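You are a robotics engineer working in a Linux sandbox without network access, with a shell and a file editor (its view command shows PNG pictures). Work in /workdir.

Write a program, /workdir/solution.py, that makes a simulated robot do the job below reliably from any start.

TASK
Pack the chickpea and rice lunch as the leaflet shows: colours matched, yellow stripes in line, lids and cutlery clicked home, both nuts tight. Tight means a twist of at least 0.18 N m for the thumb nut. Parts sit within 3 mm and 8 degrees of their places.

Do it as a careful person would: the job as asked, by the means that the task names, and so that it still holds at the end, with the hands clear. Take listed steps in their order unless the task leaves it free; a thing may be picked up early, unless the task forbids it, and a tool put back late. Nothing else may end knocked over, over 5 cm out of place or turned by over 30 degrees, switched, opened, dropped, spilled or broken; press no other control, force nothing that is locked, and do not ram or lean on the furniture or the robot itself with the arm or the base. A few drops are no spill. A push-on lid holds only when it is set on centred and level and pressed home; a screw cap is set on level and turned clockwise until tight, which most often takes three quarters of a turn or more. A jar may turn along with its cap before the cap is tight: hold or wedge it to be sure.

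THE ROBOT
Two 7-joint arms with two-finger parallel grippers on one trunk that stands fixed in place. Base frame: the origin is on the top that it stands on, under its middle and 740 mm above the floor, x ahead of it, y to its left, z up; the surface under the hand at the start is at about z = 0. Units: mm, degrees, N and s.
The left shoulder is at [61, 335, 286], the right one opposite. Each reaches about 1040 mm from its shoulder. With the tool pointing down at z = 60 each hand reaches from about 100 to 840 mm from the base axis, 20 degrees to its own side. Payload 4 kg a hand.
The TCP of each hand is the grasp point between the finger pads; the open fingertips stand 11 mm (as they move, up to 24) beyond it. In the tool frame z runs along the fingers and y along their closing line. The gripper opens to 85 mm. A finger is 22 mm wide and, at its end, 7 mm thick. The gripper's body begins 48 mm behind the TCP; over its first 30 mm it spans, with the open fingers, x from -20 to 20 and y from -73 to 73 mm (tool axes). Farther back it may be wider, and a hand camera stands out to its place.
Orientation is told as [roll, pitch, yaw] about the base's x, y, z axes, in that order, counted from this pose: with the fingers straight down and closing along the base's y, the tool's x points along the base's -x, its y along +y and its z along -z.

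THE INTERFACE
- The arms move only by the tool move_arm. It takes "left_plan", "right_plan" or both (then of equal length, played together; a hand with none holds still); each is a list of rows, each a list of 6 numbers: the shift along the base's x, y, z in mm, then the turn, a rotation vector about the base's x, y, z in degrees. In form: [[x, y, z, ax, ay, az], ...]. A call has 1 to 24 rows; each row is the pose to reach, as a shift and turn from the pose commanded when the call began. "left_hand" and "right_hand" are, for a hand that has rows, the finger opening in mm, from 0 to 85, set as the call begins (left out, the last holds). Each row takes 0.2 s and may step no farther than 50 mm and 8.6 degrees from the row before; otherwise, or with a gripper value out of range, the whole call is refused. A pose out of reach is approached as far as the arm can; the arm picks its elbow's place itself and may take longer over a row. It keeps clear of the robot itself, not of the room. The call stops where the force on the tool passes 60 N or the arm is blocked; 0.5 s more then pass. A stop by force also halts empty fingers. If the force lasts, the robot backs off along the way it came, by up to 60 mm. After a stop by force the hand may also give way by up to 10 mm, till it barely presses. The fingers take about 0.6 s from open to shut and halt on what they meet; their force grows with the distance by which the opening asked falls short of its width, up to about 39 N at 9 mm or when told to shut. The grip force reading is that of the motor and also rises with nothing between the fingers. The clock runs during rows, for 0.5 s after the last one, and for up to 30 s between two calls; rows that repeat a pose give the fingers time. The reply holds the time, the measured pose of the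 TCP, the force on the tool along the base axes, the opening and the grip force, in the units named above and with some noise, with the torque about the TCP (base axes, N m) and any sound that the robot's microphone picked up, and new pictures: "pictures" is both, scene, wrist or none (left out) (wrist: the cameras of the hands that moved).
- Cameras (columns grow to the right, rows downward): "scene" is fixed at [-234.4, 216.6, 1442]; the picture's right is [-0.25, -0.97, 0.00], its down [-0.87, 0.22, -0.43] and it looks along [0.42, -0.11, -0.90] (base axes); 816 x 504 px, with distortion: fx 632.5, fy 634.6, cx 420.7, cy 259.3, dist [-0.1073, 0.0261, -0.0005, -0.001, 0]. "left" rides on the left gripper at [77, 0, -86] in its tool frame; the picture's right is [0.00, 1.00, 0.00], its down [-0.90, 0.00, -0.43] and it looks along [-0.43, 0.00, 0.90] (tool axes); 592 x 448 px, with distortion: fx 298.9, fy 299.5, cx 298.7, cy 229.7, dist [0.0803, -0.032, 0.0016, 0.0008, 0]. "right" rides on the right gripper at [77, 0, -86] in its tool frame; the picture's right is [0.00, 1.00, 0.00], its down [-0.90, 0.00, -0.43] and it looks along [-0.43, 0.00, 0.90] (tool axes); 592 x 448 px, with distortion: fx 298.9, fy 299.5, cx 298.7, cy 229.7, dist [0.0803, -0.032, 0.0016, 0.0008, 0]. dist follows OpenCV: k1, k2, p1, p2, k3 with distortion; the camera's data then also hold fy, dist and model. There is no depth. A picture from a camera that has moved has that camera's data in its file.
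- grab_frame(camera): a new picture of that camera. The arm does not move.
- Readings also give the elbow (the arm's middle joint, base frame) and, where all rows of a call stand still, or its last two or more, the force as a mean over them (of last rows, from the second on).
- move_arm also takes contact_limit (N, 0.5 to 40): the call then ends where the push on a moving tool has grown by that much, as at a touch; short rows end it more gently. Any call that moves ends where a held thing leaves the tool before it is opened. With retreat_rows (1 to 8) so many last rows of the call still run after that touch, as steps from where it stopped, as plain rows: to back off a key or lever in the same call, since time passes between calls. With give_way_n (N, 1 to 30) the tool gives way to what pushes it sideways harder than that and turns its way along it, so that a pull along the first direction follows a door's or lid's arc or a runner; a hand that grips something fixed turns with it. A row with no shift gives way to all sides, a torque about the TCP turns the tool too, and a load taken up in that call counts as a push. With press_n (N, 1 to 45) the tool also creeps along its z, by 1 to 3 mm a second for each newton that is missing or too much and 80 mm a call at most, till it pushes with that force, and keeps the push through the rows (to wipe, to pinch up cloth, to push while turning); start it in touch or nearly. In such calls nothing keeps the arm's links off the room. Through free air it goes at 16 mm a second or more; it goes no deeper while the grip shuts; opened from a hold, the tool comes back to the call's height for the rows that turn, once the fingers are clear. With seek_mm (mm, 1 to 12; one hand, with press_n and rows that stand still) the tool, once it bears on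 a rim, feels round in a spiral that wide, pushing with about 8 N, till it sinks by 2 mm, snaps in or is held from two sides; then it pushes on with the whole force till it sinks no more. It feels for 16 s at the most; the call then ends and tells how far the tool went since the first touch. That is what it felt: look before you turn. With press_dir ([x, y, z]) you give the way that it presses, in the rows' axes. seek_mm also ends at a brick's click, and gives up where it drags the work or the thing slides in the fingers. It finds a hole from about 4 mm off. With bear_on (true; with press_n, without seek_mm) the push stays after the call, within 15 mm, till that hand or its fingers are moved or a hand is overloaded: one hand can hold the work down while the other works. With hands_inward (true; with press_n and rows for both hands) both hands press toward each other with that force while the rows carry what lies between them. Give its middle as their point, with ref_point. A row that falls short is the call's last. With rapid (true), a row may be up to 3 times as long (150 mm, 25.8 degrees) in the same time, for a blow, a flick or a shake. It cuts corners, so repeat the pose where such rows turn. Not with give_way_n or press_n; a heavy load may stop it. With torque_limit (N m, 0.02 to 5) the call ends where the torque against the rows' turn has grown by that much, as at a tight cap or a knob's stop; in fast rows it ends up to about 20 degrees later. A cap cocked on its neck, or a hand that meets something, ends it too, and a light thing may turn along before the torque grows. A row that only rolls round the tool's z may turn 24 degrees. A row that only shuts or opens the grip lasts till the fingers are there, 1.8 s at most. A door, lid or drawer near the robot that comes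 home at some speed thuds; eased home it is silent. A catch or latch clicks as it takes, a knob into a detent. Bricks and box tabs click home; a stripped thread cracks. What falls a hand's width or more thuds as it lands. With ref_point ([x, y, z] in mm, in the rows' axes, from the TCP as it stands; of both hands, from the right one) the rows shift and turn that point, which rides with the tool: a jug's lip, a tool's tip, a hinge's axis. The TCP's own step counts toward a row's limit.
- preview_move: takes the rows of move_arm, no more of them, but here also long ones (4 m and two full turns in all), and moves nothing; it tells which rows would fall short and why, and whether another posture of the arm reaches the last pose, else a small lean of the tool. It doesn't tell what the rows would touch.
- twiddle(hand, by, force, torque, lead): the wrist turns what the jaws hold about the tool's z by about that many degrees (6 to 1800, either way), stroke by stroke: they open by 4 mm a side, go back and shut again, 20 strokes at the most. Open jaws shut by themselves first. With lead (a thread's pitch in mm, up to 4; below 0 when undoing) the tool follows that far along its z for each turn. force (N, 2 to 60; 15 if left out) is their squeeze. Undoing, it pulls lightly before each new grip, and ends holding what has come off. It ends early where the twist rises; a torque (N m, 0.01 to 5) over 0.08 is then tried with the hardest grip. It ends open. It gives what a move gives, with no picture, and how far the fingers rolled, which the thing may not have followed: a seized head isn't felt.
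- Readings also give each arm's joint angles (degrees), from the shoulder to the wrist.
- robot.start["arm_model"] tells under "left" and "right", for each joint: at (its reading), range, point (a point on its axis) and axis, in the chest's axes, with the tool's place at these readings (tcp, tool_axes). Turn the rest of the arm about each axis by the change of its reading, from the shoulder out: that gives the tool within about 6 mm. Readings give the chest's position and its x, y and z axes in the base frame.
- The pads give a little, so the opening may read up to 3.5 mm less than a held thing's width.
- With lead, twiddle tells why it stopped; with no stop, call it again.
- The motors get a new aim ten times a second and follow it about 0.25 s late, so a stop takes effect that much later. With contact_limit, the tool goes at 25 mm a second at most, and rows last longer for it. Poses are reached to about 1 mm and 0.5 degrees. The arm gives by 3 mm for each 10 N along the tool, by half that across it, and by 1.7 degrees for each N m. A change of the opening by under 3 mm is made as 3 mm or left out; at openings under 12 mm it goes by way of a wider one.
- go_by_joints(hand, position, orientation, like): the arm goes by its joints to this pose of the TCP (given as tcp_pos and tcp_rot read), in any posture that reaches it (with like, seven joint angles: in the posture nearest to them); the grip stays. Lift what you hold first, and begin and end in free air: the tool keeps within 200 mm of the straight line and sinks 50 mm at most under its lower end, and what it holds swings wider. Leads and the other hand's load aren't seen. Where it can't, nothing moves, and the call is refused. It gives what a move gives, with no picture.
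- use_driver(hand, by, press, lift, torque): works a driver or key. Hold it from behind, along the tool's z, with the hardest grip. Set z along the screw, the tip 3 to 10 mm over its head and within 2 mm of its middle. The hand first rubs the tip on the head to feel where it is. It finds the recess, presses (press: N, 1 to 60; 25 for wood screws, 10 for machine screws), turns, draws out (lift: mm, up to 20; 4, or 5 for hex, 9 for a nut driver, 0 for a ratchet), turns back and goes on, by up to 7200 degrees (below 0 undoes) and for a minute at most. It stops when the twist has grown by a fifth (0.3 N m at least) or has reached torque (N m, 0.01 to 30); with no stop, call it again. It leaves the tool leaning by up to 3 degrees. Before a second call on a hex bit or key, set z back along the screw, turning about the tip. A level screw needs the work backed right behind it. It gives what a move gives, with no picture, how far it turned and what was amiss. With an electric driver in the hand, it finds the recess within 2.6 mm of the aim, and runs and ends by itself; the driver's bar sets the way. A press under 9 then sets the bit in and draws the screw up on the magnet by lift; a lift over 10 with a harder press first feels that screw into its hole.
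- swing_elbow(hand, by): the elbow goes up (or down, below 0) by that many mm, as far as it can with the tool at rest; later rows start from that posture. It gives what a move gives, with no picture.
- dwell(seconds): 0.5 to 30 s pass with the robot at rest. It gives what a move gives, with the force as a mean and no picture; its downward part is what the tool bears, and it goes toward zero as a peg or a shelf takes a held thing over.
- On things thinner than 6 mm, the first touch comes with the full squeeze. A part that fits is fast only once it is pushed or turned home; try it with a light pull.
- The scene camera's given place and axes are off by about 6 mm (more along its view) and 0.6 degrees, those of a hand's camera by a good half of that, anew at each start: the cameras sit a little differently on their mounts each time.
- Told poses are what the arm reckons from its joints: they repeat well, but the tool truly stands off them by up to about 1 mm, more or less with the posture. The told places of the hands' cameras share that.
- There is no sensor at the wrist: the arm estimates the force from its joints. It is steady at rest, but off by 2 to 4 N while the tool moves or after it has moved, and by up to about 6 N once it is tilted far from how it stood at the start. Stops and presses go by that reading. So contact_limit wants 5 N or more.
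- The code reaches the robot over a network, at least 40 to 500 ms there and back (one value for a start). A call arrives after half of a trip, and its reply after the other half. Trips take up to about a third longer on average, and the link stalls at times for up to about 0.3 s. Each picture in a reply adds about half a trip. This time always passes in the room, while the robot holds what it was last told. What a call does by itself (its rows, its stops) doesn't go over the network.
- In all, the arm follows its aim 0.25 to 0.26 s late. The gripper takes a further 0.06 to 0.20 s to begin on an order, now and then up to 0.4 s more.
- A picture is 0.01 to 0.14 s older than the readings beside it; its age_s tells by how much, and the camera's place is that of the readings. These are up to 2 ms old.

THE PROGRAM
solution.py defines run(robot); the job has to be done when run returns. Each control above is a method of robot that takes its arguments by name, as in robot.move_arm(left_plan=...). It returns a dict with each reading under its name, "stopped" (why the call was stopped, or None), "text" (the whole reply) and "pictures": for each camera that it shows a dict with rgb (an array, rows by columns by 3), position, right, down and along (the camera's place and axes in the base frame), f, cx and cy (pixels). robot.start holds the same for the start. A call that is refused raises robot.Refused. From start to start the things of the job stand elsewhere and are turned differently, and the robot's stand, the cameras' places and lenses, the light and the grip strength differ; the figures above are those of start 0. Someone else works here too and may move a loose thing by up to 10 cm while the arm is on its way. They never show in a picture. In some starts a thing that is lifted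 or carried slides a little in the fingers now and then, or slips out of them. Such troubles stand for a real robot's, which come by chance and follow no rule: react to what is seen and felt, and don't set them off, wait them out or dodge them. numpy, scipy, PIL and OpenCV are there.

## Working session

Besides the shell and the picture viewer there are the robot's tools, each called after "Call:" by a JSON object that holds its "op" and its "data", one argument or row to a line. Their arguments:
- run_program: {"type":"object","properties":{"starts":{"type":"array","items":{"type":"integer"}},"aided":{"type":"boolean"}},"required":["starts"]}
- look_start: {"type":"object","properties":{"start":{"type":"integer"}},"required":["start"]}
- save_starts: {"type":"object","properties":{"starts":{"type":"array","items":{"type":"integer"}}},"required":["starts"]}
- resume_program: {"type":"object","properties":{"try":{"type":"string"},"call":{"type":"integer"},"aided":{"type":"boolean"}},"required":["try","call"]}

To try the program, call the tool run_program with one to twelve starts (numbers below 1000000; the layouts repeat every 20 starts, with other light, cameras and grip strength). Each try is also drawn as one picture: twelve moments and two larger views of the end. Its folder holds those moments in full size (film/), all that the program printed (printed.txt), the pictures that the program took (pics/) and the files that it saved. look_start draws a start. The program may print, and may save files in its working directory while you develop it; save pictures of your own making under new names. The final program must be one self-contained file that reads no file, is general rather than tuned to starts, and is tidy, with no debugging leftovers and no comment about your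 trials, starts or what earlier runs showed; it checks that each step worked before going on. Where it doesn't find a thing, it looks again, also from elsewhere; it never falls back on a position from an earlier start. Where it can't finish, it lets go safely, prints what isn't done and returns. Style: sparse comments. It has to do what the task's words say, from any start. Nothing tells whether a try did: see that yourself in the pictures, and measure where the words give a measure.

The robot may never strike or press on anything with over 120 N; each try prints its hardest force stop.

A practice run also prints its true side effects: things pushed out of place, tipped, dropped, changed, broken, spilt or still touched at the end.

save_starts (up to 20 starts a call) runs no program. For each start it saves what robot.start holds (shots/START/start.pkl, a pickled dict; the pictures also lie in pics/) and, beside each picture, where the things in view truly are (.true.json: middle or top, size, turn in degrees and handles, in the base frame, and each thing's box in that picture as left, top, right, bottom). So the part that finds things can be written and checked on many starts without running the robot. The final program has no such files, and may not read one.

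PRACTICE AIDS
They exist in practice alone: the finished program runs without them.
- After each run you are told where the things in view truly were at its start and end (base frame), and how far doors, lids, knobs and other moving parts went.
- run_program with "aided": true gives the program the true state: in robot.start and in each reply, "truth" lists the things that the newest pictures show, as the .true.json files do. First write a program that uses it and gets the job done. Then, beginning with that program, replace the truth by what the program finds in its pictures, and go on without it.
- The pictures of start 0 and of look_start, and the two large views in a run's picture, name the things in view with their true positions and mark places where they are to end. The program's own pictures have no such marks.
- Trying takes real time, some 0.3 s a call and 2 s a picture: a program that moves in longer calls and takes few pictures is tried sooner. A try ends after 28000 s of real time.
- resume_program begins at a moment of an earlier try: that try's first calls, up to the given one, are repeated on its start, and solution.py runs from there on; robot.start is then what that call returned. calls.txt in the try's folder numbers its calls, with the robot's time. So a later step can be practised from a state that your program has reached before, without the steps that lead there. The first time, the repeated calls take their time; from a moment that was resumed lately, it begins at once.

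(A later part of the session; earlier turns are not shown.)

Call:
{"op": "run_program", "data": {
  "starts": [153,154,155,158,159,160,161,162,164]
}}

```text
start 153: the program ran to its end; ended at 1373 s after 707 calls; force stops 0; side effects: none; picture: runs/048_start153/film.png
truly, at the start (base frame, mm): deep lunch tier middle [473.0, 160.0, 70.0], turned -90.0 degrees; rice tub middle [328.0, 602.0, 29.0], turned 53.0 degrees; chickpea tub middle [305.0, 460.0, 29.0], turned -88.0 degrees; shallow lunch tier middle [547.0, 458.0, 28.0], turned 7.0 degrees; cilantro pot middle [281.0, 34.0, 21.0], turned 36.0 degrees; lemon pot middle [343.0, -148.0, 21.0], turned -58.0 degrees; yogurt pot middle [173.0, -190.0, 18.0], turned -143.0 degrees; chili pot middle [375.0, -69.0, 21.0], turned -136.0 degrees; lunch box cover middle [475.0, -140.0, 24.0], turned -90.0 degrees; rice tub lid middle [179.0, 227.0, 11.0], turned -87.0 degrees; chickpea tub lid middle [305.0, 373.0, 12.0], turned -92.0 degrees; green pot cap middle [192.0, -64.0, 12.0], turned 47.0 degrees; yellow pot cap middle [463.0, -304.0, 6.0], turned -7.0 degrees; blue pot cap middle [313.0, -297.0, 9.0], turned -103.0 degrees; orange pot cap middle [231.0, -267.0, 12.0], turned -21.0 degrees; lunch spoon middle [182.0, 58.0, 9.0], turned -93.0 degrees
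truly, at the end (base frame, mm): deep lunch tier middle [474.0, 162.0, 70.0], turned -90.0 degrees; shallow lunch tier middle [474.0, 161.0, 90.0], turned -90.0 degrees; lunch box cover middle [474.0, 162.0, 130.0], turned -90.0 degrees; lunch spoon middle [438.0, 162.0, 123.0], turned -90.0 degrees; lunch fork middle [510.0, 162.0, 123.0], turned -90.0 degrees; thumb nut middle [475.0, 268.0, 127.0], turned -156.0 degrees; thumb nut middle [474.0, 56.0, 127.0], turned -97.0 degrees; address label middle [220.0, -592.0, 75.0], turned -90.0 degrees; label feeder middle [246.0, -593.0, 38.0], turned -90.0 degrees; brown carton left top flap middle [205.0, -807.0, 9.0], turned to 0.0 degrees (shut 90.0, open 0.0); brown carton front top flap middle [209.0, -843.0, 2.0], turned to 0.0 degrees (shut 90.0, open 0.0); leaflet middle [469.0, -928.0, 133.0], turned -90.0 degrees; brown carton left wall middle [115.0, -807.0, 9.0], turned to 2.0 degrees (shut 90.0, open 0.0); brown carton middle [115.0, -843.0, 2.0], turned -90.0 degrees; chickpea carton middle [48.0, -643.0, 21.0], turned 0.0 degrees; leaflet middle [-150.0, 873.0, 363.0], turned 180.0 degrees
truly, parts that move: brown carton left top flap turns from 90 (shut) to 0 (open) degrees: 0 at the start, 0 to 0 on the way, 0 at the end; brown carton front top flap turns from 90 (shut) to 0 (open) degrees: 0 at the start, 0 to 0 on the way, 0 at the end; brown carton left wall turns from 90 (shut) to 0 (open) degrees: 2 at the start, 2 to 2 on the way, 2 at the end
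the grip missed the spoon; trying again
The lunch is packed.

start 154: the program ran to its end; ended at 1360 s after 719 calls; force stops 0; side effects: none; picture: runs/048_start154/film.png
truly, at the start (base frame, mm): deep lunch tier middle [473.0, 160.0, 70.0], turned -90.0 degrees; rice tub middle [236.0, 559.0, 29.0], turned -35.0 degrees; chickpea tub middle [305.0, 460.0, 29.0], turned -88.0 degrees; shallow lunch tier middle [495.0, 427.0, 28.0], turned -55.0 degrees; cilantro pot middle [184.0, -125.0, 20.0], turned 49.0 degrees; lemon pot middle [207.0, 104.0, 21.0], turned -1.0 degrees; yogurt pot middle [255.0, -204.0, 21.0], turned 137.0 degrees; chili pot middle [474.0, -71.0, 21.0], turned 41.0 degrees; lunch box cover middle [446.0, -247.0, 24.0], turned 75.0 degrees; rice tub lid middle [187.0, 249.0, 11.0], turned -13.0 degrees; chickpea tub lid middle [305.0, 373.0, 12.0], turned -92.0 degrees; green pot cap middle [187.0, -262.0, 10.0], turned -81.0 degrees; yellow pot cap middle [194.0, -7.0, 12.0], turned -160.0 degrees; blue pot cap middle [381.0, -18.0, 12.0], turned -120.0 degrees; orange pot cap middle [301.0, -293.0, 9.0], turned 133.0 degrees; lunch spoon middle [255.0, 246.0, 12.0], turned -91.0 degrees
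truly, at the end (base frame, mm): deep lunch tier middle [474.0, 161.0, 70.0], turned -90.0 degrees; shallow lunch tier middle [474.0, 161.0, 90.0], turned -90.0 degrees; lunch box cover middle [474.0, 161.0, 130.0], turned -90.0 degrees; lunch spoon middle [438.0, 162.0, 123.0], turned -90.0 degrees; lunch fork middle [510.0, 161.0, 123.0], turned -90.0 degrees; thumb nut middle [474.0, 267.0, 127.0], turned 104.0 degrees; thumb nut middle [474.0, 55.0, 127.0], turned -67.0 degrees; address label middle [220.0, -592.0, 75.0], turned -90.0 degrees; label feeder middle [246.0, -593.0, 38.0], turned -90.0 degrees; brown carton left top flap middle [205.0, -807.0, 9.0], turned to 0.0 degrees (shut 90.0, open 0.0); brown carton front top flap middle [209.0, -843.0, 2.0], turned to 0.0 degrees (shut 90.0, open 0.0); leaflet middle [469.0, -928.0, 133.0], turned -90.0 degrees; brown carton left wall middle [115.0, -807.0, 9.0], turned to 2.0 degrees (shut 90.0, open 0.0); chickpea carton middle [48.0, -643.0, 21.0], turned 0.0 degrees; leaflet middle [-150.0, 873.0, 363.0], turned 180.0 degrees; brown carton left bottom flap middle [25.0, -807.0, 9.0], turned to 0.0 degrees (shut 90.0, open 0.0)
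truly, parts that move: brown carton left top flap turns from 90 (shut) to 0 (open) degrees: 0 at the start, 0 to 0 on the way, 0 at the end; brown carton front top flap turns from 90 (shut) to 0 (open) degrees: 0 at the start, 0 to 0 on the way, 0 at the end; brown carton left wall turns from 90 (shut) to 0 (open) degrees: 2 at the start, 2 to 2 on the way, 2 at the end; brown carton left bottom flap turns from 90 (shut) to 0 (open) degrees: 0 at the start, 0 to 0 on the way, 0 at the end
the orange cap is not between the fingers; trying again
The lunch is packed.

start 155: the program ran to its end; ended at 1421 s after 697 calls; force stops 0; side effects: none; picture: runs/048_start155/film.png
truly, at the start (base frame, mm): deep lunch tier middle [473.0, 60.0, 70.0], turned -90.0 degrees; rice tub middle [355.0, 444.0, 29.0], turned -164.0 degrees; chickpea tub middle [186.0, 138.0, 29.0], turned -170.0 degrees; shallow lunch tier middle [475.0, 360.0, 28.0], turned -90.0 degrees; cilantro pot middle [373.0, -270.0, 21.0], turned 8.0 degrees; lemon pot middle [292.0, -390.0, 19.0], turned -171.0 degrees; yogurt pot middle [368.0, -370.0, 21.0], turned -150.0 degrees; chili pot middle [194.0, -394.0, 18.0], turned 97.0 degrees; lunch box cover middle [475.0, -240.0, 24.0], turned -90.0 degrees; rice tub lid middle [338.0, 176.0, 12.0], turned -70.0 degrees; chickpea tub lid middle [305.0, 273.0, 12.0], turned -92.0 degrees; green pot cap middle [193.0, -76.0, 12.0], turned -87.0 degrees; yellow pot cap middle [175.0, -260.0, 9.0], turned 5.0 degrees; blue pot cap middle [268.0, -160.0, 12.0], turned -125.0 degrees; orange pot cap middle [186.0, -183.0, 11.0], turned 109.0 degrees; lunch spoon middle [319.0, 20.0, 12.0], turned 173.0 degrees
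truly, at the end (base frame, mm): deep lunch tier middle [474.0, 60.0, 70.0], turned -90.0 degrees; shallow lunch tier middle [474.0, 60.0, 90.0], turned -90.0 degrees; lunch box cover middle [473.0, 60.0, 130.0], turned -90.0 degrees; lunch spoon middle [437.0, 61.0, 123.0], turned -90.0 degrees; lunch fork middle [509.0, 61.0, 123.0], turned -90.0 degrees; thumb nut middle [474.0, -46.0, 127.0], turned -105.0 degrees; thumb nut middle [474.0, 166.0, 127.0], turned -37.0 degrees; address label middle [220.0, -692.0, 75.0], turned -90.0 degrees; label feeder middle [246.0, -693.0, 38.0], turned -90.0 degrees; brown carton left top flap middle [205.0, -907.0, 9.0], turned to 0.0 degrees (shut 90.0, open 0.0); leaflet middle [-150.0, 773.0, 363.0], turned 180.0 degrees; chickpea carton middle [48.0, -742.0, 21.0], turned 0.0 degrees; brown carton front top flap middle [209.0, -943.0, 2.0], turned to 0.0 degrees (shut 90.0, open 0.0); brown carton left wall middle [115.0, -907.0, 9.0], turned to 2.0 degrees (shut 90.0, open 0.0); rice box middle [48.0, -643.0, 20.0], turned 3.0 degrees; brown carton middle [115.0, -943.0, 2.0], turned -90.0 degrees
truly, parts that move: brown carton left top flap turns from 90 (shut) to 0 (open) degrees: 0 at the start, 0 to 0 on the way, 0 at the end; brown carton front top flap turns from 90 (shut) to 0 (open) degrees: 0 at the start, 0 to 0 on the way, 0 at the end; brown carton left wall turns from 90 (shut) to 0 (open) degrees: 2 at the start, 2 to 2 on the way, 2 at the end
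The lunch is packed.

start 158: the program ran to its end; ended at 1582 s after 810 calls; force stops 0; side effects: none; picture: runs/048_start158/film.png
truly, at the start (base frame, mm): deep lunch tier middle [473.0, 160.0, 70.0], turned -90.0 degrees; rice tub middle [240.0, 617.0, 27.0], turned 60.0 degrees; chickpea tub middle [305.0, 460.0, 29.0], turned -88.0 degrees; shallow lunch tier middle [522.0, 476.0, 28.0], turned -38.0 degrees; cilantro pot middle [194.0, 35.0, 21.0], turned 165.0 degrees; lemon pot middle [380.0, 53.0, 21.0], turned -174.0 degrees; yogurt pot middle [210.0, -305.0, 15.0], turned -145.0 degrees; chili pot middle [175.0, -71.0, 18.0], turned -108.0 degrees; lunch box cover middle [475.0, -140.0, 24.0], turned -90.0 degrees; rice tub lid middle [325.0, 289.0, 12.0], turned 70.0 degrees; chickpea tub lid middle [179.0, 337.0, 11.0], turned 64.0 degrees; green pot cap middle [257.0, 30.0, 12.0], turned -99.0 degrees; yellow pot cap middle [295.0, -296.0, 9.0], turned 168.0 degrees; blue pot cap middle [181.0, 152.0, 10.0], turned -130.0 degrees; orange pot cap middle [370.0, -192.0, 12.0], turned 80.0 degrees; lunch spoon middle [255.0, 141.0, 12.0], turned -90.0 degrees
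truly, at the end (base frame, mm): deep lunch tier middle [474.0, 161.0, 70.0], turned -90.0 degrees; shallow lunch tier middle [474.0, 161.0, 90.0], turned -90.0 degrees; lunch box cover middle [474.0, 161.0, 130.0], turned -90.0 degrees; lunch spoon middle [438.0, 162.0, 123.0], turned -90.0 degrees; lunch fork middle [510.0, 161.0, 123.0], turned -90.0 degrees; thumb nut middle [474.0, 267.0, 127.0], turned -128.0 degrees; thumb nut middle [473.0, 55.0, 127.0], turned -113.0 degrees; address label middle [220.0, -592.0, 75.0], turned -90.0 degrees; label feeder middle [246.0, -593.0, 38.0], turned -90.0 degrees; brown carton left top flap middle [205.0, -807.0, 9.0], turned to 0.0 degrees (shut 90.0, open 0.0); brown carton front top flap middle [209.0, -843.0, 2.0], turned to 0.0 degrees (shut 90.0, open 0.0); leaflet middle [469.0, -928.0, 133.0], turned -90.0 degrees; brown carton left wall middle [115.0, -807.0, 9.0], turned to 2.0 degrees (shut 90.0, open 0.0); chickpea carton middle [48.0, -643.0, 21.0], turned 0.0 degrees; leaflet middle [-150.0, 873.0, 363.0], turned 180.0 degrees; brown carton left bottom flap middle [25.0, -807.0, 9.0], turned to 0.0 degrees (shut 90.0, open 0.0)
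truly, parts that move: brown carton left top flap turns from 90 (shut) to 0 (open) degrees: 0 at the start, 0 to 0 on the way, 0 at the end; brown carton front top flap turns from 90 (shut) to 0 (open) degrees: 0 at the start, 0 to 0 on the way, 0 at the end; brown carton left wall turns from 90 (shut) to 0 (open) degrees: 2 at the start, 2 to 2 on the way, 2 at the end; brown carton left bottom flap turns from 90 (shut) to 0 (open) degrees: 0 at the start, 0 to 0 on the way, 0 at the end
the white tub slipped out of the fingers; trying again
the red tub slipped out of the fingers; trying again
the blue pot slipped out of the fingers; trying again
the yellow cap is not between the fingers; trying again
The lunch is packed.

start 159: the program ran to its end; ended at 1385 s after 686 calls; force stops 0; side effects: none; picture: runs/048_start159/film.png
truly, at the start (base frame, mm): deep lunch tier middle [468.0, 100.0, 70.0], turned -90.0 degrees; rice tub middle [341.0, 503.0, 29.0], turned -136.0 degrees; chickpea tub middle [172.0, 501.0, 28.0], turned -162.0 degrees; shallow lunch tier middle [540.0, 391.0, 28.0], turned 46.0 degrees; cilantro pot middle [192.0, -48.0, 21.0], turned -46.0 degrees; lemon pot middle [261.0, -196.0, 21.0], turned 137.0 degrees; chili pot middle [344.0, -286.0, 21.0], turned 130.0 degrees; lunch box cover middle [473.0, -200.0, 24.0], turned -90.0 degrees; rice tub lid middle [304.0, 187.0, 12.0], turned 168.0 degrees; chickpea tub lid middle [179.0, 184.0, 11.0], turned 3.0 degrees; green pot cap middle [180.0, -394.0, 6.0], turned 94.0 degrees; yellow pot cap middle [270.0, -276.0, 12.0], turned 55.0 degrees; blue pot cap middle [293.0, -70.0, 12.0], turned 115.0 degrees; orange pot cap middle [331.0, -203.0, 12.0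], turned 95.0 degrees; lunch spoon middle [210.0, 52.0, 12.0], turned 19.0 degrees; lunch fork middle [246.0, 322.0, 12.0], turned 11.0 degrees
truly, at the end (base frame, mm): deep lunch tier middle [469.0, 101.0, 70.0], turned -90.0 degrees; shallow lunch tier middle [469.0, 101.0, 90.0], turned -90.0 degrees; lunch box cover middle [469.0, 101.0, 130.0], turned -90.0 degrees; lunch spoon middle [433.0, 102.0, 123.0], turned -90.0 degrees; lunch fork middle [505.0, 102.0, 123.0], turned -90.0 degrees; thumb nut middle [469.0, 207.0, 127.0], turned -177.0 degrees; address label middle [220.0, -692.0, 75.0], turned -90.0 degrees; label feeder middle [246.0, -693.0, 38.0], turned -90.0 degrees; brown carton left top flap middle [205.0, -907.0, 9.0], turned to 0.0 degrees (shut 90.0, open 0.0); chickpea carton middle [48.0, -742.0, 21.0], turned 0.0 degrees; leaflet middle [-150.0, 773.0, 363.0], turned 180.0 degrees; brown carton front top flap middle [209.0, -943.0, 2.0], turned to 0.0 degrees (shut 90.0, open 0.0); brown carton left wall middle [115.0, -907.0, 9.0], turned to 2.0 degrees (shut 90.0, open 0.0); rice box middle [48.0, -643.0, 20.0], turned 3.0 degrees; brown carton middle [115.0, -943.0, 2.0], turned -90.0 degrees
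truly, parts that move: brown carton left top flap turns from 90 (shut) to 0 (open) degrees: 0 at the start, 0 to 0 on the way, 0 at the end; brown carton front top flap turns from 90 (shut) to 0 (open) degrees: 0 at the start, 0 to 0 on the way, 0 at the end; brown carton left wall turns from 90 (shut) to 0 (open) degrees: 2 at the start, 2 to 2 on the way, 2 at the end
The lunch is packed.

start 160: the program ran to its end; ended at 1489 s after 711 calls; force stops 0; side effects: none; picture: runs/048_start160/film.png
truly, at the start (base frame, mm): deep lunch tier middle [473.0, 60.0, 70.0], turned -90.0 degrees; rice tub middle [333.0, 495.0, 29.0], turned -30.0 degrees; chickpea tub middle [536.0, 249.0, 29.0], turned 96.0 degrees; shallow lunch tier middle [535.0, 394.0, 28.0], turned -166.0 degrees; cilantro pot middle [380.0, -239.0, 21.0], turned 98.0 degrees; lemon pot middle [321.0, -27.0, 21.0], turned 116.0 degrees; yogurt pot middle [369.0, -338.0, 21.0], turned -103.0 degrees; chili pot middle [375.0, 99.0, 21.0], turned 12.0 degrees; lunch box cover middle [475.0, -240.0, 24.0], turned -90.0 degrees; rice tub lid middle [202.0, 119.0, 12.0], turned 46.0 degrees; chickpea tub lid middle [218.0, 320.0, 12.0], turned -121.0 degrees; green pot cap middle [276.0, -160.0, 12.0], turned 37.0 degrees; yellow pot cap middle [178.0, -234.0, 10.0], turned 119.0 degrees; blue pot cap middle [281.0, -397.0, 9.0], turned 151.0 degrees; orange pot cap middle [183.0, -133.0, 10.0], turned -23.0 degrees; lunch spoon middle [210.0, -7.0, 12.0], turned 165.0 degrees
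truly, at the end (base frame, mm): deep lunch tier middle [474.0, 61.0, 70.0], turned -90.0 degrees; shallow lunch tier middle [475.0, 61.0, 90.0], turned -91.0 degrees; lunch box cover middle [474.0, 61.0, 130.0], turned -90.0 degrees; lunch spoon middle [438.0, 62.0, 123.0], turned -91.0 degrees; lunch fork middle [510.0, 61.0, 123.0], turned -90.0 degrees; thumb nut middle [473.0, -45.0, 127.0], turned 74.0 degrees; thumb nut middle [475.0, 167.0, 127.0], turned -68.0 degrees; address label middle [220.0, -692.0, 75.0], turned -90.0 degrees; label feeder middle [246.0, -693.0, 38.0], turned -90.0 degrees; brown carton left top flap middle [205.0, -907.0, 9.0], turned to 0.0 degrees (shut 90.0, open 0.0); chickpea carton middle [48.0, -742.0, 21.0], turned 0.0 degrees; leaflet middle [-150.0, 773.0, 363.0], turned 180.0 degrees; brown carton front top flap middle [209.0, -943.0, 2.0], turned to 0.0 degrees (shut 90.0, open 0.0); brown carton left wall middle [115.0, -907.0, 9.0], turned to 2.0 degrees (shut 90.0, open 0.0); rice box middle [48.0, -643.0, 20.0], turned 3.0 degrees; brown carton middle [115.0, -943.0, 2.0], turned -90.0 degrees
truly, parts that move: brown carton left top flap turns from 90 (shut) to 0 (open) degrees: 0 at the start, 0 to 0 on the way, 0 at the end; brown carton front top flap turns from 90 (shut) to 0 (open) degrees: 0 at the start, 0 to 0 on the way, 0 at the end; brown carton left wall turns from 90 (shut) to 0 (open) degrees: 2 at the start, 2 to 2 on the way, 2 at the end
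The lunch is packed.

start 161: the program ran to its end; ended at 1469 s after 707 calls; force stops 0; side effects: none; picture: runs/048_start161/film.png
truly, at the start (base frame, mm): deep lunch tier middle [473.0, 160.0, 70.0], turned -90.0 degrees; rice tub middle [305.0, 622.0, 27.0], turned 156.0 degrees; chickpea tub middle [237.0, 468.0, 29.0], turned -83.0 degrees; shallow lunch tier middle [549.0, 442.0, 28.0], turned -6.0 degrees; cilantro pot middle [260.0, -62.0, 21.0], turned -76.0 degrees; lemon pot middle [284.0, 270.0, 21.0], turned 123.0 degrees; yogurt pot middle [177.0, -68.0, 19.0], turned -69.0 degrees; chili pot middle [276.0, -171.0, 21.0], turned 41.0 degrees; lunch box cover middle [473.0, -154.0, 24.0], turned -90.0 degrees; rice tub lid middle [197.0, 85.0, 12.0], turned -87.0 degrees; chickpea tub lid middle [305.0, 373.0, 12.0], turned -92.0 degrees; green pot cap middle [364.0, 156.0, 12.0], turned -91.0 degrees; yellow pot cap middle [207.0, -135.0, 12.0], turned 165.0 degrees; blue pot cap middle [194.0, 16.0, 12.0], turned -173.0 degrees; orange pot cap middle [339.0, -244.0, 12.0], turned 34.0 degrees; lunch spoon middle [208.0, 178.0, 12.0], turned 7.0 degrees
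truly, at the end (base frame, mm): deep lunch tier middle [473.0, 161.0, 70.0], turned -90.0 degrees; shallow lunch tier middle [474.0, 161.0, 90.0], turned -90.0 degrees; lunch box cover middle [474.0, 160.0, 130.0], turned -90.0 degrees; lunch spoon middle [438.0, 161.0, 123.0], turned -90.0 degrees; lunch fork middle [510.0, 161.0, 123.0], turned -90.0 degrees; thumb nut middle [474.0, 55.0, 127.0], turned 158.0 degrees; thumb nut middle [473.0, 267.0, 127.0], turned -154.0 degrees; address label middle [220.0, -592.0, 75.0], turned -90.0 degrees; label feeder middle [246.0, -593.0, 38.0], turned -90.0 degrees; brown carton left top flap middle [205.0, -807.0, 9.0], turned to 0.0 degrees (shut 90.0, open 0.0); brown carton front top flap middle [209.0, -843.0, 2.0], turned to 0.0 degrees (shut 90.0, open 0.0); leaflet middle [469.0, -928.0, 133.0], turned -90.0 degrees; brown carton left wall middle [115.0, -807.0, 9.0], turned to 2.0 degrees (shut 90.0, open 0.0); chickpea carton middle [48.0, -643.0, 21.0], turned 0.0 degrees; leaflet middle [-150.0, 873.0, 363.0], turned 180.0 degrees; brown carton left bottom flap middle [25.0, -807.0, 9.0], turned to 0.0 degrees (shut 90.0, open 0.0)
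truly, parts that move: brown carton left top flap turns from 90 (shut) to 0 (open) degrees: 0 at the start, 0 to 0 on the way, 0 at the end; brown carton front top flap turns from 90 (shut) to 0 (open) degrees: 0 at the start, 0 to 0 on the way, 0 at the end; brown carton left wall turns from 90 (shut) to 0 (open) degrees: 2 at the start, 2 to 2 on the way, 2 at the end; brown carton left bottom flap turns from 90 (shut) to 0 (open) degrees: 0 at the start, 0 to 0 on the way, 0 at the end
the nut did not get tight; trying again
The lunch is packed.

start 162: the program ran to its end; ended at 1352 s after 744 calls; force stops 0; side effects: none; picture: runs/048_start162/film.png
truly, at the start (base frame, mm): deep lunch tier middle [473.0, 160.0, 70.0], turned -90.0 degrees; rice tub middle [342.0, 559.0, 29.0], turned -124.0 degrees; shallow lunch tier middle [499.0, 439.0, 28.0], turned -99.0 degrees; cilantro pot middle [359.0, -62.0, 21.0], turned 23.0 degrees; lemon pot middle [367.0, 141.0, 21.0], turned 82.0 degrees; yogurt pot middle [278.0, -135.0, 21.0], turned 153.0 degrees; chili pot middle [275.0, -293.0, 18.0], turned 86.0 degrees; lunch box cover middle [475.0, -140.0, 24.0], turned -90.0 degrees; chickpea tub lid middle [242.0, 268.0, 12.0], turned -106.0 degrees; green pot cap middle [178.0, -198.0, 10.0], turned -149.0 degrees; yellow pot cap middle [337.0, -249.0, 12.0], turned -25.0 degrees; blue pot cap middle [198.0, -275.0, 10.0], turned 153.0 degrees; orange pot cap middle [264.0, -11.0, 12.0], turned 9.0 degrees; lunch spoon middle [220.0, 183.0, 12.0], turned -168.0 degrees; lunch fork middle [378.0, 245.0, 12.0], turned -80.0 degrees; thumb nut middle [561.0, 240.0, 14.0], turned -176.0 degrees
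truly, at the end (base frame, mm): deep lunch tier middle [473.0, 162.0, 70.0], turned -90.0 degrees; shallow lunch tier middle [474.0, 161.0, 90.0], turned -90.0 degrees; lunch box cover middle [473.0, 161.0, 130.0], turned -90.0 degrees; lunch spoon middle [437.0, 162.0, 123.0], turned -90.0 degrees; lunch fork middle [509.0, 162.0, 123.0], turned -90.0 degrees; thumb nut middle [474.0, 268.0, 127.0], turned -121.0 degrees; thumb nut middle [473.0, 56.0, 127.0], turned 113.0 degrees; address label middle [220.0, -592.0, 75.0], turned -90.0 degrees; label feeder middle [246.0, -593.0, 38.0], turned -90.0 degrees; leaflet middle [469.0, -928.0, 133.0], turned -90.0 degrees; leaflet middle [-150.0, 873.0, 363.0], turned 180.0 degrees
the white lid is not between the fingers; trying again
the white lid is not between the fingers; trying again
The lunch is packed.

start 164: the program ran to its end; ended at 1467 s after 714 calls; force stops 0; side effects: none; picture: runs/048_start164/film.png
truly, at the start (base frame, mm): deep lunch tier middle [464.0, 151.0, 70.0], turned -89.0 degrees; rice tub middle [300.0, 574.0, 29.0], turned 36.0 degrees; chickpea tub middle [351.0, 459.0, 29.0], turned 86.0 degrees; shallow lunch tier middle [497.0, 420.0, 28.0], turned -101.0 degrees; cilantro pot middle [344.0, -186.0, 21.0], turned 10.0 degrees; lemon pot middle [389.0, -39.0, 21.0], turned -71.0 degrees; yogurt pot middle [335.0, -103.0, 21.0], turned 116.0 degrees; chili pot middle [192.0, -18.0, 21.0], turned -4.0 degrees; lunch box cover middle [466.0, -212.0, 24.0], turned -97.0 degrees; rice tub lid middle [187.0, 306.0, 12.0], turned -35.0 degrees; chickpea tub lid middle [327.0, 327.0, 12.0], turned -129.0 degrees; green pot cap middle [182.0, -171.0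, 11.0], turned -45.0 degrees; yellow pot cap middle [276.0, -302.0, 10.0], turned 75.0 degrees; blue pot cap middle [254.0, -86.0, 12.0], turned -89.0 degrees; orange pot cap middle [180.0, 54.0, 11.0], turned 70.0 degrees; lunch spoon middle [213.0, 155.0, 12.0], turned -31.0 degrees
truly, at the end (base frame, mm): deep lunch tier middle [464.0, 151.0, 70.0], turned -90.0 degrees; shallow lunch tier middle [464.0, 151.0, 90.0], turned -90.0 degrees; lunch box cover middle [464.0, 151.0, 130.0], turned -90.0 degrees; lunch spoon middle [428.0, 151.0, 123.0], turned -90.0 degrees; lunch fork middle [500.0, 151.0, 123.0], turned -90.0 degrees; thumb nut middle [464.0, 257.0, 127.0], turned 68.0 degrees; thumb nut middle [464.0, 45.0, 127.0], turned -106.0 degrees; address label middle [220.0, -592.0, 75.0], turned -90.0 degrees; label feeder middle [246.0, -593.0, 38.0], turned -90.0 degrees; brown carton left top flap middle [205.0, -807.0, 9.0], turned to 0.0 degrees (shut 90.0, open 0.0); brown carton front top flap middle [209.0, -843.0, 2.0], turned to 0.0 degrees (shut 90.0, open 0.0); leaflet middle [469.0, -928.0, 133.0], turned -90.0 degrees; brown carton left wall middle [115.0, -807.0, 9.0], turned to 2.0 degrees (shut 90.0, open 0.0); chickpea carton middle [48.0, -643.0, 21.0], turned 0.0 degrees; leaflet middle [-150.0, 873.0, 363.0], turned 180.0 degrees; brown carton left bottom flap middle [25.0, -807.0, 9.0], turned to 0.0 degrees (shut 90.0, open 0.0)
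truly, parts that move: brown carton left top flap turns from 90 (shut) to 0 (open) degrees: 0 at the start, 0 to 0 on the way, 0 at the end; brown carton front top flap turns from 90 (shut) to 0 (open) degrees: 0 at the start, 0 to 0 on the way, 0 at the end; brown carton left wall turns from 90 (shut) to 0 (open) degrees: 2 at the start, 2 to 2 on the way, 2 at the end; brown carton left bottom flap turns from 90 (shut) to 0 (open) degrees: 0 at the start, 0 to 0 on the way, 0 at the end
the red lid is not between the fingers; trying again
The lunch is packed.
```

```bash
cd /workdir; export OMP_NUM_THREADS=1 OPENBLAS_NUM_THREADS=1; python3 t56.py 048 153:474:162:-90 154:474:161:-90 155:474:60:-90 158:474:161:-90 159:469:101:-90 160:474:61:-90 161:473:161:-90 162:473:162:-90 164:464:151:-90; for f in $(grep -l "turns too hard" runs/*/log.txt); do echo == $f; grep "twiddle \|===== tighten" $f | grep -v "call " | grep -B2 -A8 "turns too hard" | cut -c1-210; done
```

```text
== runs/031_start123/log.txt
  twiddle 180.00 2 None [473.1 266.7 148.5 y50.6 t0.1] 59.95 [-12.2, 29.0, -29.5, 104.8, 17.9, 50.9, 103.8] [-0.21, -0.13, -0.01]
  twiddle 180.00 2 None [472.7 266.7 147.9 y50.5 t0.1] 59.95 [14.0, 25.4, 7.5, 106.2, -4.2, 48.5, 125.1] [-0.16, 0.12, -0.04]
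  twiddle 109.00 3 it turns too hard, or the strokes slip, at about 0.27 N m [473.0 266.8 149.4 y71.3 t0.2] 80.75 [35.2, 28.3, 37.7, 106.9, -21.6, 51.8, 121.4] [0.03, -0.16, 0.01]
  twiddle 60.00 2 the twist at the wrist rose to the torque asked for [472.9 55.0 149.4 y165.4 t0.5] 199.27 [64.8, 42.5, 54.0, 91.3, -37.4, 65.8, 12.7] [-0.38, -0.08, -0.04]
===== tighten 60.00
  twiddle 11.00 2 the twist at the wrist rose to the torque asked for [473.3 267.4 148.2 y-149.2 t0.2] 220.27 [33.8, 28.2, 35.6, 106.6, -20.3, 51.6, -19.3] [-0.13, 0.08, 0.06]
===== tighten 11.00
  twiddle 36.00 2 the twist at the wrist rose to the torque asked for [473.8 54.7 148.9 y166.2 t0.1] 200.40 [45.6, 34.7, 19.3, 90.5, -13.0, 56.9, -8.6] [-0.15, -0.07, 0.1]
===== tighten 36.00
== runs/033_start2/log.txt
  twiddle 180.00 2 None [475.5 266.7 148.9 y50.8 t0.1] 60.19 [7.1, 25.9, -1.9, 105.1, 1.1, 49.1, 119.7] [0.06, -0.09, 0.04]
  twiddle 180.00 2 None [475.6 266.8 148.4 y50.5 t0.2] 59.97 [7.7, 25.8, -1.2, 105.3, 0.9, 48.8, 120.1] [-0.08, 0.06, 0.14]
  twiddle 140.00 3 it turns too hard, or the strokes slip, at about 0.30 N m [476.2 266.8 148.7 y70.6 t0.4] 79.80 [33.1, 28.1, 35.0, 106.5, -20.5, 51.3, 121.0] [0.28, -0.04, -0.08]
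  twiddle 180.00 2 None [474.4 54.7 148.3 y26.1 t0.2] 60.30 [24.4, 35.4, -14.6, 89.2, 10.2, 56.8, 111.9] [-0.35, 0.12, 0.07]
  twiddle 180.00 2 None [473.0 54.5 149.2 y25.7 t0.1] 60.03 [26.4, 34.9, -11.6, 89.5, 8.2, 56.5, 113.8] [-0.06, 0.0, -0.09]
  twiddle 180.00 2 None [473.1 54.7 147.9 y25.9 t0.1] 60.15 [28.0, 34.6, -8.7, 89.9, 6.0, 55.9, 115.5] [0.01, -0.07, 0.08]
  twiddle 54.00 2 the twist at the wrist rose to the torque asked for [472.8 55.1 149.4 y161.7 t0.2] 196.04 [69.3, 46.8, 63.8, 91.5, -43.8, 69.9, 21.4] [-0.51, -0.07, -0.09]
===== tighten 594.00
  twiddle 180.00 2 None [475.9 266.5 148.4 y50.6 t0.1] 60.01 [-10.8, 29.0, -27.6, 104.3, 16.8, 51.0, 104.8] [0.0, -0.27, -0.02]
  twiddle 180.00 2 None [475.9 266.3 148.5 y51.0 t0.4] 60.16 [-1.5, 26.7, -13.7, 104.9, 7.6, 49.1, 113.3] [-0.12, 0.24, -0.17]
  twiddle 180.00 2 None [476.3 266.0 148.2 y50.8 t0.1] 60.26 [-2.1, 27.0, -15.0, 104.7, 8.9, 49.3, 112.1] [-0.08, -0.03, 0.03]
== runs/037_start7/log.txt
  twiddle 180.00 2 None [471.9 55.2 148.2 y25.8 t0.2] 59.94 [14.1, 38.2, -31.9, 89.5, 22.4, 58.6, 102.0] [0.15, -0.37, 0.15]
  twiddle 180.00 2 None [471.7 54.6 148.7 y25.9 t0.2] 60.33 [25.1, 34.9, -13.7, 90.0, 9.6, 56.2, 112.4] [-0.05, -0.16, 0.17]
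  twiddle 140.00 3 it turns too hard, or the strokes slip, at about 0.31 N m [472.1 55.1 149.1 y38.6 t0.2] 72.97 [47.7, 34.8, 22.3, 90.9, -14.8, 57.2, 120.4] [0.13, -0.39, 0.1]
  twiddle 180.00 2 None [475.0 267.3 148.2 y51.0 t0.3] 60.46 [-3.6, 27.2, -17.0, 104.7, 10.4, 49.8, 110.6] [-0.06, -0.42, 0.05]
  twiddle 1.00 2 the twist at the wrist rose to the torque asked for [474.3 266.4 149.8 y-130.5 t0.2] 238.76 [56.1, 50.9, 84.1, 107.1, -53.2, 75.0, -5.7] [-0.05, -0.06, 0.15]
===== tighten 181.00
  twiddle 11.00 2 the twist at the wrist rose to the torque asked for [472.0 55.2 148.5 y-174.7 t0.1] 219.59 [37.3, 34.0, 5.9, 90.3, -3.9, 56.1, -35.6] [0.13, -0.15, 0.1]
===== tighten 11.00
  twiddle 0.00 2 the twist at the wrist rose to the torque asked for [475.3 267.7 148.9 y-127.4 t0.3] 241.60 [21.5, 26.2, 18.6, 105.7, -11.0, 49.9, -50.1] [0.21, -0.34, 0.06]
===== tighten 1.00
```

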